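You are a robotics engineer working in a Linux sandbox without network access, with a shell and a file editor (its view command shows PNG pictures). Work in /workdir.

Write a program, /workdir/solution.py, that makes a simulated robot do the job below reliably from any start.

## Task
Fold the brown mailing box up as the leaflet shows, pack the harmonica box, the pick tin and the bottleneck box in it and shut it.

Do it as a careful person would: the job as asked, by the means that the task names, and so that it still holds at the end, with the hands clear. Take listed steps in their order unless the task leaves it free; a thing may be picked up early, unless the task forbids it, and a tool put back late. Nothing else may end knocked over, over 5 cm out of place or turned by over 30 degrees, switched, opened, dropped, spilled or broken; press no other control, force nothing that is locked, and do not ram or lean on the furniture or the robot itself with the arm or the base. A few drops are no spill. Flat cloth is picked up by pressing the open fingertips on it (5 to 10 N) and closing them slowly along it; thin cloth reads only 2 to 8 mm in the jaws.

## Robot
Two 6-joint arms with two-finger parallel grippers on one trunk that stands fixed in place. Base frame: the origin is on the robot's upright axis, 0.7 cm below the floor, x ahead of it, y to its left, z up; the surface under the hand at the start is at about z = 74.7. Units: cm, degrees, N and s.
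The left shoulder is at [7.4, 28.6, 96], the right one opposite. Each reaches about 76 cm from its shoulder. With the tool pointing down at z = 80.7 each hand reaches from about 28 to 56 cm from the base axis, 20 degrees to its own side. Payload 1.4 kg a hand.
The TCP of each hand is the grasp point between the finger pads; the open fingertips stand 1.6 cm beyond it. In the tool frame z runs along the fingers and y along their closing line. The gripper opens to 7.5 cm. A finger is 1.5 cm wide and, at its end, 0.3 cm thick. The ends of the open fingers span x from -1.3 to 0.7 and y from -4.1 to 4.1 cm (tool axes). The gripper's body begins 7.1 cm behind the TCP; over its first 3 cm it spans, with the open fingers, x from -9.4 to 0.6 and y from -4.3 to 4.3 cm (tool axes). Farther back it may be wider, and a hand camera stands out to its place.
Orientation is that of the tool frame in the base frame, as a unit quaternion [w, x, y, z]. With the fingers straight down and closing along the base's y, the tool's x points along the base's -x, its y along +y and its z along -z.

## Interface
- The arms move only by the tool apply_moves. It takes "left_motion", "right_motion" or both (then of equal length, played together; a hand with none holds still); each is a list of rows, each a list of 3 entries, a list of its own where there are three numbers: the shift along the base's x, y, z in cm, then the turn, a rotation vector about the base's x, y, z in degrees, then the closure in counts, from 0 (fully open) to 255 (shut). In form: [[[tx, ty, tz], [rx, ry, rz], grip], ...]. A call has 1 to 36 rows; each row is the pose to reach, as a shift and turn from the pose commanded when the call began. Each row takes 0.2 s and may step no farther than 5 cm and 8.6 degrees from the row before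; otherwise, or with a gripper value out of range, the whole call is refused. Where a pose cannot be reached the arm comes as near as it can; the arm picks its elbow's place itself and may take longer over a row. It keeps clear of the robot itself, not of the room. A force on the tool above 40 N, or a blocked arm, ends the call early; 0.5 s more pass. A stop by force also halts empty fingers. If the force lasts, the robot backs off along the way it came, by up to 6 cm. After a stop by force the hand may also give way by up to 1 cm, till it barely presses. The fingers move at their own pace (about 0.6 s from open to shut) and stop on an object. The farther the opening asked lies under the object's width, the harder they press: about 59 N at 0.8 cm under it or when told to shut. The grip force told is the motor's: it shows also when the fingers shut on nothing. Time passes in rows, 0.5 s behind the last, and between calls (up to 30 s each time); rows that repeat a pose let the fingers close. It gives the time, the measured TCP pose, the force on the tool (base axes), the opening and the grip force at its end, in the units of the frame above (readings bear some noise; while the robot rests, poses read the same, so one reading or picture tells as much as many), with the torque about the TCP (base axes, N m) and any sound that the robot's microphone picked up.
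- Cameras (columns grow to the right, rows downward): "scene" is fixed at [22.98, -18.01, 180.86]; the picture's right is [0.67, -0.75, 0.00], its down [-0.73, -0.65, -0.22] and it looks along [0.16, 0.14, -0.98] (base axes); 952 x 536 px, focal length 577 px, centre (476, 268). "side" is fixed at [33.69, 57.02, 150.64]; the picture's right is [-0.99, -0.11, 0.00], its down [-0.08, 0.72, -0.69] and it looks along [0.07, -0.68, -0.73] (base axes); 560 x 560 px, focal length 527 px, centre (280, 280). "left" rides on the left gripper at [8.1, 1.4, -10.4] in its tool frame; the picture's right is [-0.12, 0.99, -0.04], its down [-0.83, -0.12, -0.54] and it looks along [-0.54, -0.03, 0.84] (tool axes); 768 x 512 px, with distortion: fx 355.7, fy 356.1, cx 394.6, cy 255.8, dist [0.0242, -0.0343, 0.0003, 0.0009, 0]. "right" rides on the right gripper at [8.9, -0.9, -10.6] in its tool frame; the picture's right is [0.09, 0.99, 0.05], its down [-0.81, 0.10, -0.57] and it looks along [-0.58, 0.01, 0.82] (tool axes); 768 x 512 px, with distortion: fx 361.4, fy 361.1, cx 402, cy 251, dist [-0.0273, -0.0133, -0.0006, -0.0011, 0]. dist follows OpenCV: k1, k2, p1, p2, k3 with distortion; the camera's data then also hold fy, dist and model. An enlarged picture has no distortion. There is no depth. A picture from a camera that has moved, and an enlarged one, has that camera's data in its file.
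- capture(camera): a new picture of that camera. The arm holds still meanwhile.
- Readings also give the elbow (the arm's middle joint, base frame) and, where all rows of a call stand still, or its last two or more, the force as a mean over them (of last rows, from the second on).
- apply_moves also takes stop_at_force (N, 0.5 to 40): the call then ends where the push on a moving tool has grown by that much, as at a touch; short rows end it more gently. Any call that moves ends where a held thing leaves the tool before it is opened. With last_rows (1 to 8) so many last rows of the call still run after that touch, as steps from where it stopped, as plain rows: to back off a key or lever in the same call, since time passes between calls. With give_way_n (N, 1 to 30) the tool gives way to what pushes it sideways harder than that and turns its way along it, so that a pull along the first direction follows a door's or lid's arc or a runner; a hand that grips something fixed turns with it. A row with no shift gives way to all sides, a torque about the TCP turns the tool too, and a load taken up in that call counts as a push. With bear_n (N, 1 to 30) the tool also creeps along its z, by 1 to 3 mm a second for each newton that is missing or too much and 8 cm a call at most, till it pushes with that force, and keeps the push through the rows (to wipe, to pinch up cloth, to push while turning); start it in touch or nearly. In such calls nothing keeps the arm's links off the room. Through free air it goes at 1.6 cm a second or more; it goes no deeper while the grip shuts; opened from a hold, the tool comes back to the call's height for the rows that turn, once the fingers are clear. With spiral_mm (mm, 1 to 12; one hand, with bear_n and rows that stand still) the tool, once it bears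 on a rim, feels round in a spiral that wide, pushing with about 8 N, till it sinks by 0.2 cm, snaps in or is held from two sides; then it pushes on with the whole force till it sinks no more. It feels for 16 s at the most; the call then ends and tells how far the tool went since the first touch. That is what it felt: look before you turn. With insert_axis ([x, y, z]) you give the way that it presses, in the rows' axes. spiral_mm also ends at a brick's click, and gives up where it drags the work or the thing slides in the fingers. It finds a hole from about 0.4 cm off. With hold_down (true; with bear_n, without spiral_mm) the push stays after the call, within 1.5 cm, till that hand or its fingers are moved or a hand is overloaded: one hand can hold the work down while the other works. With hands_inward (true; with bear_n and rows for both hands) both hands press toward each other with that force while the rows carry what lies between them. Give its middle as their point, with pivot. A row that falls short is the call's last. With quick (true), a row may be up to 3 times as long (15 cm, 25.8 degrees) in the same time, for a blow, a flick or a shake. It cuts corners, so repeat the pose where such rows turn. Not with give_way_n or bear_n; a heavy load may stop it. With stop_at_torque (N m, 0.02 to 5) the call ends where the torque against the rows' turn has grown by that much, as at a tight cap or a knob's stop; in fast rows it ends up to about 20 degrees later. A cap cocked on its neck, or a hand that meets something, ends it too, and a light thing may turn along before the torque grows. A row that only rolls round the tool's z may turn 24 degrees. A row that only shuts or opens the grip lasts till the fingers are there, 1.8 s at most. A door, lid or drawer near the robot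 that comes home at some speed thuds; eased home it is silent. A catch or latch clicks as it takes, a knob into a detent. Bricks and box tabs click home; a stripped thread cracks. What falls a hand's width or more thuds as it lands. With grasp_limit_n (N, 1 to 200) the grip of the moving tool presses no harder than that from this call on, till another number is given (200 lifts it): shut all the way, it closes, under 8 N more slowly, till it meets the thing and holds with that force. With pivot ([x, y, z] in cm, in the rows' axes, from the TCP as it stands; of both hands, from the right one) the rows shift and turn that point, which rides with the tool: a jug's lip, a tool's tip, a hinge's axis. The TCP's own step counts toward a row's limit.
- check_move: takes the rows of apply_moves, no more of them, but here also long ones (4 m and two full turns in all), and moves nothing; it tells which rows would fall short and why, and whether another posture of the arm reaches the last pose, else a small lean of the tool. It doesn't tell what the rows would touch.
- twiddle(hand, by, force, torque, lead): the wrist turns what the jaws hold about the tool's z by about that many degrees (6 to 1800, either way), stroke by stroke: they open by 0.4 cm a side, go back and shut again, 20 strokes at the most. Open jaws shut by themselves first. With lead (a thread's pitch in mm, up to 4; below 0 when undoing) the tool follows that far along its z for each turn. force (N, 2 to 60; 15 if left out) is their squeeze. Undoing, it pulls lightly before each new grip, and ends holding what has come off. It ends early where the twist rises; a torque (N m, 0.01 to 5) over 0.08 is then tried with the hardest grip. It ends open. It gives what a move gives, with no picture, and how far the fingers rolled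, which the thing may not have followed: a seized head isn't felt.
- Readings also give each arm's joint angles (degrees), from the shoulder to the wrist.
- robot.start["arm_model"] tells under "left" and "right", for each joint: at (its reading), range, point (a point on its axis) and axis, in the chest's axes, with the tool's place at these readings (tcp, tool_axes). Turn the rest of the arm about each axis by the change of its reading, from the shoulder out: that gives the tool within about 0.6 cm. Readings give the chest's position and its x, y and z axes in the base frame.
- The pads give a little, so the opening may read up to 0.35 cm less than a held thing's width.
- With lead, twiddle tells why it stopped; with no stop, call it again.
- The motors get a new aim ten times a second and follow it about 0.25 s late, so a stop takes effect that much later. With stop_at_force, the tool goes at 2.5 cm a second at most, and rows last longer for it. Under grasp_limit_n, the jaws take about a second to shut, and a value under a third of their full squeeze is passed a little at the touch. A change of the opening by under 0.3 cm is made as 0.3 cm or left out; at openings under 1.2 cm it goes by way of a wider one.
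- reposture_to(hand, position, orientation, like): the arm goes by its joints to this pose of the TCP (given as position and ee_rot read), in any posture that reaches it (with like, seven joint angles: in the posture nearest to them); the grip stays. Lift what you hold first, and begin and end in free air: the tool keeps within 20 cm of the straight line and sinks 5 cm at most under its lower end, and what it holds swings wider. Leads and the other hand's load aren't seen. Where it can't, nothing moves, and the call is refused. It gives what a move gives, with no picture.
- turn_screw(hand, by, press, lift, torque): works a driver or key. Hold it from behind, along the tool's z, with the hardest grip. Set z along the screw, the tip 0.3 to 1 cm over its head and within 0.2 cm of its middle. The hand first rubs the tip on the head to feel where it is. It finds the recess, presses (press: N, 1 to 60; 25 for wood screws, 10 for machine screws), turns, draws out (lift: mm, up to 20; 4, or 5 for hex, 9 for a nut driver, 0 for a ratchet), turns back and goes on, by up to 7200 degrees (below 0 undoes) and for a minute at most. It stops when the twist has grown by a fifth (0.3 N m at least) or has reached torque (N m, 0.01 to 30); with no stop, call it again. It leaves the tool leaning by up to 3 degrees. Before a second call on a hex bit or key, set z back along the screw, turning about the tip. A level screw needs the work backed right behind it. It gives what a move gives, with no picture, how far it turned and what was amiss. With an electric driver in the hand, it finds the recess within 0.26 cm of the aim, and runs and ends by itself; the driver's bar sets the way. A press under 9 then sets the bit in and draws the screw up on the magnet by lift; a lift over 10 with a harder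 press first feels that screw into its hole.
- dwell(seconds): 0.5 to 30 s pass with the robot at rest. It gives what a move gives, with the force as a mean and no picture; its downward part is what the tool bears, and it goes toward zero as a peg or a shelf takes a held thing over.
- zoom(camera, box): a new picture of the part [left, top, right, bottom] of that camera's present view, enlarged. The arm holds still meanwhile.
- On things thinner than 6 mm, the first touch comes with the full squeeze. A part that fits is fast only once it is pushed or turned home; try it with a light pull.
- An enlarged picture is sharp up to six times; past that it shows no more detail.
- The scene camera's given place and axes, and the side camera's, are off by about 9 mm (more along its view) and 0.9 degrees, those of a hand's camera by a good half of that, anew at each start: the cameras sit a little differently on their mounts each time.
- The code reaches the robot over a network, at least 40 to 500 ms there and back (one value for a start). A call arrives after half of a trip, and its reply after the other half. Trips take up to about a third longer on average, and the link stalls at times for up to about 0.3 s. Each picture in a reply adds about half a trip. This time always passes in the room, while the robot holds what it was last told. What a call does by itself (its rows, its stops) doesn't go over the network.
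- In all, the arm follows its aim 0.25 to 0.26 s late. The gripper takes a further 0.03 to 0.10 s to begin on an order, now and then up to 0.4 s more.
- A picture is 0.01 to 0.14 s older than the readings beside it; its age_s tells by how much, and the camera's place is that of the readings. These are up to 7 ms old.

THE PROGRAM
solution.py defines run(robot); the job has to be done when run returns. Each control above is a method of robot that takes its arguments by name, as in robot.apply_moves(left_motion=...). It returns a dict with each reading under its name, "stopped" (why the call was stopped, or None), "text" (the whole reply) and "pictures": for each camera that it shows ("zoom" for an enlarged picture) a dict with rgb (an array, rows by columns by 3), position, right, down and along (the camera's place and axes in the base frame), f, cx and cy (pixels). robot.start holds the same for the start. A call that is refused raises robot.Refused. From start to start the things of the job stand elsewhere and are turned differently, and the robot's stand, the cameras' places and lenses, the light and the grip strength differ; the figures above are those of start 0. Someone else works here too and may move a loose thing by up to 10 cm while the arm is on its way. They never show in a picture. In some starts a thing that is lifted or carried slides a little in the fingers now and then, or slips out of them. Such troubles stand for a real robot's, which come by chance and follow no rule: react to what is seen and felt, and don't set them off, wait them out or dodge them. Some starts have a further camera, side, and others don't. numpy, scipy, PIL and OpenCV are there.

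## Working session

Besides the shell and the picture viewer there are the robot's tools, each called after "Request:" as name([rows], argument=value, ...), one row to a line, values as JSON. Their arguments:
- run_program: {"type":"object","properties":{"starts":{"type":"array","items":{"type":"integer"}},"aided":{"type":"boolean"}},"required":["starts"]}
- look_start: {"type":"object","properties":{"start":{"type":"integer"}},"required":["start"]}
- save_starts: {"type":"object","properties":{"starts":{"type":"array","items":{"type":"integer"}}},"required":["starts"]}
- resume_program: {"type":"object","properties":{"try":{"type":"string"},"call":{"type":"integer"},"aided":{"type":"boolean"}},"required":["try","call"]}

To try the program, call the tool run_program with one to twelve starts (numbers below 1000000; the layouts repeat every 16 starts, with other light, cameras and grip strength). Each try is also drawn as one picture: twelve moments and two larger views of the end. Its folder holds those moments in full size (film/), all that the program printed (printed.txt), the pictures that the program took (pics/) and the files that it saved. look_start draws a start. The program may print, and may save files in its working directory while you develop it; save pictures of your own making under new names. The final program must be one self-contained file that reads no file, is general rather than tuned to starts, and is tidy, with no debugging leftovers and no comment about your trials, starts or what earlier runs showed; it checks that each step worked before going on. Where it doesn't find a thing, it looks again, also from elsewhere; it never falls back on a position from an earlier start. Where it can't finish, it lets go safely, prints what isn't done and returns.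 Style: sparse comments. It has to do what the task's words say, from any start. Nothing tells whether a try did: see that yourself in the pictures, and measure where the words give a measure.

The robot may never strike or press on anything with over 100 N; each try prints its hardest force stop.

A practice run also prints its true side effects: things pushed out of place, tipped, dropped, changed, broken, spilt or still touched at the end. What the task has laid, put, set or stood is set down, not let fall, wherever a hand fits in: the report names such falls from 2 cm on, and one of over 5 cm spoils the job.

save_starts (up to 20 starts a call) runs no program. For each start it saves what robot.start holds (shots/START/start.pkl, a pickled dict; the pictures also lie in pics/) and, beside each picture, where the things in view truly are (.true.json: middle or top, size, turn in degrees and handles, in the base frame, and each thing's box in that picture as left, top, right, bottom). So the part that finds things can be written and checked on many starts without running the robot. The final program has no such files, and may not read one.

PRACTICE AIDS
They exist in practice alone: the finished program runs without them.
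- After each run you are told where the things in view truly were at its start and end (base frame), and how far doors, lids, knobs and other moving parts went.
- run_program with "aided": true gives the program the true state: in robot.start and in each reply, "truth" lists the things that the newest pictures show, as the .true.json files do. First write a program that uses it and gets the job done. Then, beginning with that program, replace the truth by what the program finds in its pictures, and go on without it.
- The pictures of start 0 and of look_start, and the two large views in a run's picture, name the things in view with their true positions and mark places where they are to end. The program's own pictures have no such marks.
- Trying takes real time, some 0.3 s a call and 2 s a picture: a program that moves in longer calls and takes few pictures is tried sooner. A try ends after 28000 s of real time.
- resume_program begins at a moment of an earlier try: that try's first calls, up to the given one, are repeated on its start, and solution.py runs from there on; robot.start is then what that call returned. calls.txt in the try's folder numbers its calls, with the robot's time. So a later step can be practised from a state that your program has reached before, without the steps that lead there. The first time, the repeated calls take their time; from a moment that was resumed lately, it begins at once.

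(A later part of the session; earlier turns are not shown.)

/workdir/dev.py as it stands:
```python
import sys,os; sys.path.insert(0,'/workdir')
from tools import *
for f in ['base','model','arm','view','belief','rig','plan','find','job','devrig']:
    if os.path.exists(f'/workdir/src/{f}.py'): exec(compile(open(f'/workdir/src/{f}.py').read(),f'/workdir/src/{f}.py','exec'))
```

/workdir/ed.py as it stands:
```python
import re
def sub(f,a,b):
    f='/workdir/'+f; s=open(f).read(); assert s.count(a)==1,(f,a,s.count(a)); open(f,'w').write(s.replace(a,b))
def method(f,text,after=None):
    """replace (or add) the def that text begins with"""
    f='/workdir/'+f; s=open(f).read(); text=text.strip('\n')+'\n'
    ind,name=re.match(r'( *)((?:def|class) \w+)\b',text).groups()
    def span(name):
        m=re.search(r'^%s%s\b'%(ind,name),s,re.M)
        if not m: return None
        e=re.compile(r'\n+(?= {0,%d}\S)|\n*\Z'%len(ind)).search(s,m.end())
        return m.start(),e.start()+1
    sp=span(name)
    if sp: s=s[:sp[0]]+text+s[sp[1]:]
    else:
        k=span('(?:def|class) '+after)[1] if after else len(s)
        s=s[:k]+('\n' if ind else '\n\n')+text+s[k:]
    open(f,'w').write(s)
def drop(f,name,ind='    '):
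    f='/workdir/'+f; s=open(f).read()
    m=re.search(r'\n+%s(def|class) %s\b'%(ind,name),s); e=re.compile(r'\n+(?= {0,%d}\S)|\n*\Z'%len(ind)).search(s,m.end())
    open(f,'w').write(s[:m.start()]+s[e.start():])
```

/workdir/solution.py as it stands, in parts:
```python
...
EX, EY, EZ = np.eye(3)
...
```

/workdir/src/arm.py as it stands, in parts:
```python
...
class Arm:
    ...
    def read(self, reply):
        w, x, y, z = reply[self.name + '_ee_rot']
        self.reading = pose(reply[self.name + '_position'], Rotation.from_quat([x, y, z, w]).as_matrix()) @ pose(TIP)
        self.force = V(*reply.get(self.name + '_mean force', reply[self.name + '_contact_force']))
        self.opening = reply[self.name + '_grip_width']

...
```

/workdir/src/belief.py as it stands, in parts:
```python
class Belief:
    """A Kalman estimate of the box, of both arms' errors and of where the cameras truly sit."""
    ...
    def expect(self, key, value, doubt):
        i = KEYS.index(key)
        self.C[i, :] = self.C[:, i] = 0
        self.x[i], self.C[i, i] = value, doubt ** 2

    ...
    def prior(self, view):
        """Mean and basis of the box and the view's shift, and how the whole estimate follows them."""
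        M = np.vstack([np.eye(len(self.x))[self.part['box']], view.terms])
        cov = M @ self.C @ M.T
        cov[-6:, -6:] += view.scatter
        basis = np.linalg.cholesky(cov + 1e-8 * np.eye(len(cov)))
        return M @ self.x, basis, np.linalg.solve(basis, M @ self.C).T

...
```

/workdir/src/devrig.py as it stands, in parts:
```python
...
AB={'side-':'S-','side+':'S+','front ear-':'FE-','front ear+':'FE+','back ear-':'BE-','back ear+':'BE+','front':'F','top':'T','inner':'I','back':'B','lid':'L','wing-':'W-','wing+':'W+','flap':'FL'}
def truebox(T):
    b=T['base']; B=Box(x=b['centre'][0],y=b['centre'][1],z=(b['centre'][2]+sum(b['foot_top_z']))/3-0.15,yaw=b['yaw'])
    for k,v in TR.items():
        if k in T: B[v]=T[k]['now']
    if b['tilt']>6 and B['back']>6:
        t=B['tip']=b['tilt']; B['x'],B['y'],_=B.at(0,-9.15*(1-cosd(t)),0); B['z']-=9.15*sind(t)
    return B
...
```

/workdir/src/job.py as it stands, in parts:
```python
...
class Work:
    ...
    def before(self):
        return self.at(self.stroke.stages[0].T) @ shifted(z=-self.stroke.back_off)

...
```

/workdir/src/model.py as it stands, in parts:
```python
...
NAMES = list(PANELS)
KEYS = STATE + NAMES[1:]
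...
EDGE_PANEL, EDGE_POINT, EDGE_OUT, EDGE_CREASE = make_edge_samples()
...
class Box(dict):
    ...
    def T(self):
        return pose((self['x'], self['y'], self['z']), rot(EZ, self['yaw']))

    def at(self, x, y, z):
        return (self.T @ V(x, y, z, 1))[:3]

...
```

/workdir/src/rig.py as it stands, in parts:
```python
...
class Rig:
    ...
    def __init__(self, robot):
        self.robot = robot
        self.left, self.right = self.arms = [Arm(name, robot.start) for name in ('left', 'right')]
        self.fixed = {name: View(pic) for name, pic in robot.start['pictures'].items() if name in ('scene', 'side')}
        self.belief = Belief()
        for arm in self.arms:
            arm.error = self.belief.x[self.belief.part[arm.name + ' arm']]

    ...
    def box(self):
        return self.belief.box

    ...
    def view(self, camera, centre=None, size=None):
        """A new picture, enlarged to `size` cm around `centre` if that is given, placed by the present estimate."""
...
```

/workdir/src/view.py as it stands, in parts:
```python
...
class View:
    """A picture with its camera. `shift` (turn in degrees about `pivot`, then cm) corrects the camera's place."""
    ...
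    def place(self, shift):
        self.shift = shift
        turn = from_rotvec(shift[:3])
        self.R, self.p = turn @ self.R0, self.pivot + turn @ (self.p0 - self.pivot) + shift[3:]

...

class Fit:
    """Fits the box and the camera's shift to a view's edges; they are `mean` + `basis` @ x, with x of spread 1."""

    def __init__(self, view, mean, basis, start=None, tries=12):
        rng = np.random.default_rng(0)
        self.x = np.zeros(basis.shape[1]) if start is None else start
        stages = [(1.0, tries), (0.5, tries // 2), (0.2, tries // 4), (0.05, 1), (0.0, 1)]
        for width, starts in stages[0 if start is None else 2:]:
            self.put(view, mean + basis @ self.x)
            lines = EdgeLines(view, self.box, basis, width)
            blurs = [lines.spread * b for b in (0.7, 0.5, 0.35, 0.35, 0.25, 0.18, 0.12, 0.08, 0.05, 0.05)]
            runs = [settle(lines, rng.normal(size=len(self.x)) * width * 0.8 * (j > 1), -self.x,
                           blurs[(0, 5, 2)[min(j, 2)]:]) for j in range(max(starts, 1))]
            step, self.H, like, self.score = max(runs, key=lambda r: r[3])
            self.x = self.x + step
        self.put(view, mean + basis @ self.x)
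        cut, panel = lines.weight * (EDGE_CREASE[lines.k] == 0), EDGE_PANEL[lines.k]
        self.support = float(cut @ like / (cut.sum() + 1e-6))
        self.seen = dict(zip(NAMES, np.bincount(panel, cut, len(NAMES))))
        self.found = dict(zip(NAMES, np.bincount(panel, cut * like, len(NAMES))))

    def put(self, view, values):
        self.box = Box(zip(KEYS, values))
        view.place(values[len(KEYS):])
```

View /workdir/tmp/v.png

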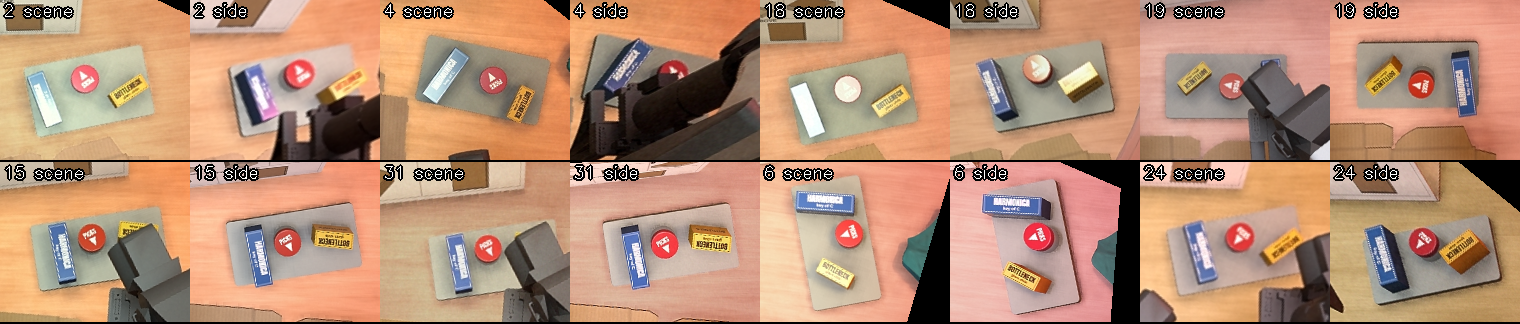

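```bash
cd /workdir && cat > tmp/e.py <<'EOF'
from ed import *
B='src/belief.py'
sub(B,"def __init__(self, view, mean, basis, start=None, tries=12):","def __init__(self, view, mean, basis):")
sub(B,"""        self.x = np.zeros(basis.shape[1]) if start is None else start
        stages = [(1.0, tries), (0.5, tries // 2), (0.2, tries // 4), (0.05, 1), (0.0, 1)]
        for width, starts in stages[0 if start is None else 2:]:
""","""        self.x = np.zeros(basis.shape[1])
        for width, starts in ((1.0, 12), (0.5, 6), (0.2, 3), (0.05, 1), (0.0, 1)):
""")
sub(B,"for j in range(max(starts, 1))]","for j in range(starts)]")
sub(B,"""        cut, panel = lines.weight * (EDGE_CREASE[lines.k] == 0), EDGE_PANEL[lines.k]
        self.support = float(cut @ like / (cut.sum() + 1e-6))
        self.seen = dict(zip(NAMES, np.bincount(panel, cut, len(NAMES))))
        self.found = dict(zip(NAMES, np.bincount(panel, cut * like, len(NAMES))))
""","""        cut = lines.weight * (EDGE_CREASE[lines.k] == 0)
        self.support = float(cut @ like / (cut.sum() + 1e-6))
        self.good = self.support > 0.35 and cut @ like > 15
""")
method(B,'''
    def absorb(self, view):
        mean, basis, follow = self.prior(view)
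        fit = Fit(view, mean, basis)
        if fit.good:
            self.x += follow @ fit.x
            self.C -= follow @ (np.eye(len(mean)) - np.linalg.inv(fit.H)) @ follow.T
        view.place((mean + basis @ fit.x * fit.good)[len(KEYS):])
        return fit

    def weigh(self, views, guesses):
        """Takes in views under the guess that explains them best. A guess is its odds and {key: (value, doubt)}."""
        outcomes = []
        for odds, guess in guesses:
            belief = copy.deepcopy(self)
            for key, (value, doubt) in guess.items():
                belief.expect(key, value, doubt)
            fits = [belief.absorb(view) for view in views]
            outcomes.append((odds + sum(fit.score for fit in fits), belief, fits))
        _, best, fits = max(outcomes, key=lambda outcome: outcome[0])
        self.x[:], self.C = best.x, best.C
        return fits
''')
R='src/rig.py'
method(R,'''
    def look(self, cameras, guesses=((0, {}),)):
        """Updates the estimate from new pictures, and tells the largest share of the box's edges that one of them bears out."""
        views = [self.view(camera, *((self.box.at(0, 6, 2), 60) if camera in self.fixed else ())) for camera in cameras]
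        return max(fit.support * fit.good for fit in self.belief.weigh(views, guesses))
''')
EOF
./py tmp/e.py; cat > tmp/t5.py <<'EOF'
from dev import *
import time
def load(f):
    d=pickle.load(open(f,'rb')); rgb=cv2.imdecode(d['rgb'],1); w=d['view']
    v=View(dict(rgb=rgb,right=EX,down=EY,along=EZ,position=EX,f=1,cx=0,cy=0)); v.__dict__.update(w); v.free=cv2.imdecode(d['free'],0); d['v']=v
    return d
if __name__=='__main__':
  for run in sys.argv[1:]:
    F=sorted(glob.glob(f'runs/{run}*/f0*.pkl'))
    for i,f in enumerate(F[:-2]):
        d=pickle.load(open(f,'rb'))
        if d['cam']!='scene' or not d['a'] or not d['a'][0][1]: continue
        D=[load(g) for g in F[i:i+3]]; before,exp=d['a'][0]; T=truebox(D[2]['truth']); out=[]
        for use in ((0,1,2),(0,2)):
            b=Belief(); x,C=d['before']
            if len(x)<len(b.x): x=np.insert(x,4,0); C=np.insert(np.insert(C,4,0,0),4,0,1); C[4,4]=1e-4
            b.x,b.C=x.copy(),C.copy(); t=time.time()
            G=[(o,{k:(before[k]+u*(exp[k]-before[k]),6) for k in exp}) for u,o in ((1,0),(.5,-3),(0,-2))]
            fits=b.weigh([D[j]['v'] for j in use],G)
            out.append(' '.join('%+.0f~%.0f'%(b.box[k]-T[k],b.doubt(k)) for k in exp)+' s'+','.join('%.2f'%q.support for q in fits))
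        print(run,f[-8:-4],' '.join('%s:%.0f>%.0f=%.0f'%(AB.get(k,k),before[k],exp[k],T[k]) for k in exp),'|',' | '.join(out),'%.1fs'%(time.time()-t))
EOF
./py tmp/t5.py 067 068 077 079
```

```text
Traceback (most recent call last):
  File "/workdir/tmp/e.py", line 3, in <module>
    sub(B,"def __init__(self, view, mean, basis, start=None, tries=12):","def __init__(self, view, mean, basis):")
    ~~~^^^^^^^^^^^^^^^^^^^^^^^^^^^^^^^^^^^^^^^^^^^^^^^^^^^^^^^^^^^^^^^^^^^^^^^^^^^^^^^^^^^^^^^^^^^^^^^^^^^^^^^^^^^
  File "/workdir/ed.py", line 3, in sub
    f='/workdir/'+f; s=open(f).read(); assert s.count(a)==1,(f,a,s.count(a)); open(f,'w').write(s.replace(a,b))
                                              ^^^^^^^^^^^^^
AssertionError: ('/workdir/src/belief.py', 'def __init__(self, view, mean, basis, start=None, tries=12):', 0)
Traceback (most recent call last):
  File "/workdir/tmp/t5.py", line 19, in <module>
    fits=b.weigh([D[j]['v'] for j in use],G)
         ^^^^^^^
AttributeError: 'Belief' object has no attribute 'weigh'
```

```bash
cd /workdir && python3 - <<'EOF'
s=open('src/view.py').read(); i=s.index('\n\nclass Fit')
open('src/view.py','w').write(s[:i]); open('src/belief.py','r+').write(s[i:]+open('src/belief.py').read())
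EOF
./py tmp/e.py; ./py tmp/t5.py 067 068 077 079
```

```text
067 0123 S+:72>78=81 | -4~0 s0.74,0.80,0.60 | -4~0 s0.74,0.61 0.3s
067 0135 S-:75>78=81 | -2~0 s0.76,0.77,0.70 | -2~0 s0.76,0.69 0.3s
067 0147 S-:79>78=83 | -2~0 s0.74,0.74,0.65 | -2~0 s0.74,0.65 0.3s
067 0160 S+:77>78=83 | -4~0 s0.71,0.73,0.53 | -4~0 s0.71,0.53 0.3s
068 0176 FE+:-0>77=76 | +2~0 s0.69,0.73,0.58 | +2~0 s0.69,0.58 0.3s
068 0190 FE-:-0>77=77 | +1~0 s0.63,0.67,0.59 | +1~0 s0.63,0.59 0.3s
068 0207 BE+:-0>88=89 | -0~0 s0.77,0.64,0.57 | -0~0 s0.77,0.57 0.3s
068 0224 BE-:-0>86=87 | +0~0 s0.70,0.73,0.77 | +0~0 s0.70,0.77 0.3s
068 0240 F:-0>32=25 | +0~0 s0.62,0.58,0.39 | -2~1 s0.62,0.43 0.4s
068 0267 F:23>90=43 T:0>90=56 I:0>90=36 S+:79>90=83 S-:82>90=83 FE+:80>90=79 FE-:77>90=80 | +1~0 -3~3 +5~3 -4~0 -1~0 +2~1 +4~4 s0.74,0.69,0.61 | +2~1 -7~4 +9~4 -4~0 -1~0 +2~1 +3~4 s0.74,0.61 0.3s
077 0286 B:-0>20=21 | -1~0 s0.77,0.64,0.63 | -1~0 s0.77,0.64 0.3s
077 0299 B:20>38=38 L:-0>0=-0 | -1~0 +1~1 s0.75,0.67,0.68 | -1~1 +1~1 s0.75,0.69 0.3s
077 0304 tip:48>48=47 B:37>48=48 L:0>0=-0 | +0~0 -1~1 +1~1 s0.69,0.49,0.66 | +0~0 -1~1 +1~1 s0.69,0.66 0.3s
077 0320 FL:0>12=20 | -1~1 s0.57,0.53,0.85 | +0~2 s0.57,0.88 0.3s
077 0334 FL:19>63=55 | +0~1 s0.70,0.56,0.69 | +0~1 s0.70,0.69 0.3s
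077 0345 W-:-0>12=17 | -1~1 s0.64,0.53,0.84 | -2~1 s0.64,0.82 0.3s
077 0360 W-:17>74=65 | +2~0 s0.62,0.52,0.75 | +2~1 s0.62,0.77 0.3s
077 0371 W-:67>93=97 | -0~0 s0.63,0.48,0.57 | -0~0 s0.63,0.57 0.3s
077 0383 W+:0>12=12 | +2~1 s0.56,0.52,0.79 | +1~1 s0.56,0.80 0.3s
077 0397 W+:14>74=65 | +0~1 s0.54,0.47,0.77 | +0~1 s0.54,0.78 0.3s
077 0406 W+:65>93=77 | +0~1 s0.51,0.32,0.62 | +0~1 s0.51,0.62 0.3s
077 0411 B:47>38=17 L:-0>0=-3 | +1~1 -1~1 s0.70,0.52,0.69 | +1~1 -1~1 s0.70,0.67 0.3s
077 0441 B:18>90=31 L:-4>90=14 FL:55>88=54 | -13~6 -18~6 +1~6 s0.09,0.20,0.07 | +17~2 +28~3 +18~5 s0.36,0.05 0.3s
079 0320 FL:0>12=20 | -1~1 s0.56,0.52,0.84 | +0~2 s0.56,0.88 0.2s
079 0335 FL:19>63=54 | +0~1 s0.73,0.55,0.69 | +0~1 s0.73,0.69 0.3s
079 0347 W-:-0>12=16 | -1~1 s0.65,0.56,0.84 | -1~1 s0.65,0.84 0.3s
079 0361 W-:16>74=66 | +2~0 s0.63,0.55,0.76 | +2~1 s0.63,0.76 0.3s
079 0375 W-:66>94=96 | -0~0 s0.66,0.55,0.80 | -0~0 s0.66,0.80 0.3s
079 0386 W+:0>12=0 | +2~1 s0.56,0.55,0.78 | +1~1 s0.56,0.79 0.3s
079 0399 W+:2>12=14 | +2~1 s0.62,0.53,0.79 | +1~1 s0.62,0.78 0.3s
079 0413 W+:15>74=66 | +0~1 s0.56,0.49,0.77 | +0~1 s0.56,0.78 0.3s
079 0426 W+:66>94=89 | -4~0 s0.58,0.46,0.61 | -4~1 s0.58,0.61 0.3s
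079 0431 B:47>22=46 L:-0>0=-3 | -29~1 -0~1 s0.66,0.44,0.68 | -29~1 -0~1 s0.66,0.70 0.3s
079 0471 B:17>90=88 L:-4>90=94 FL:54>88=85 | -0~0 +0~0 +3~6 s0.64,0.43,0.67 | -0~1 -0~0 +3~6 s0.64,0.63 0.3s
```

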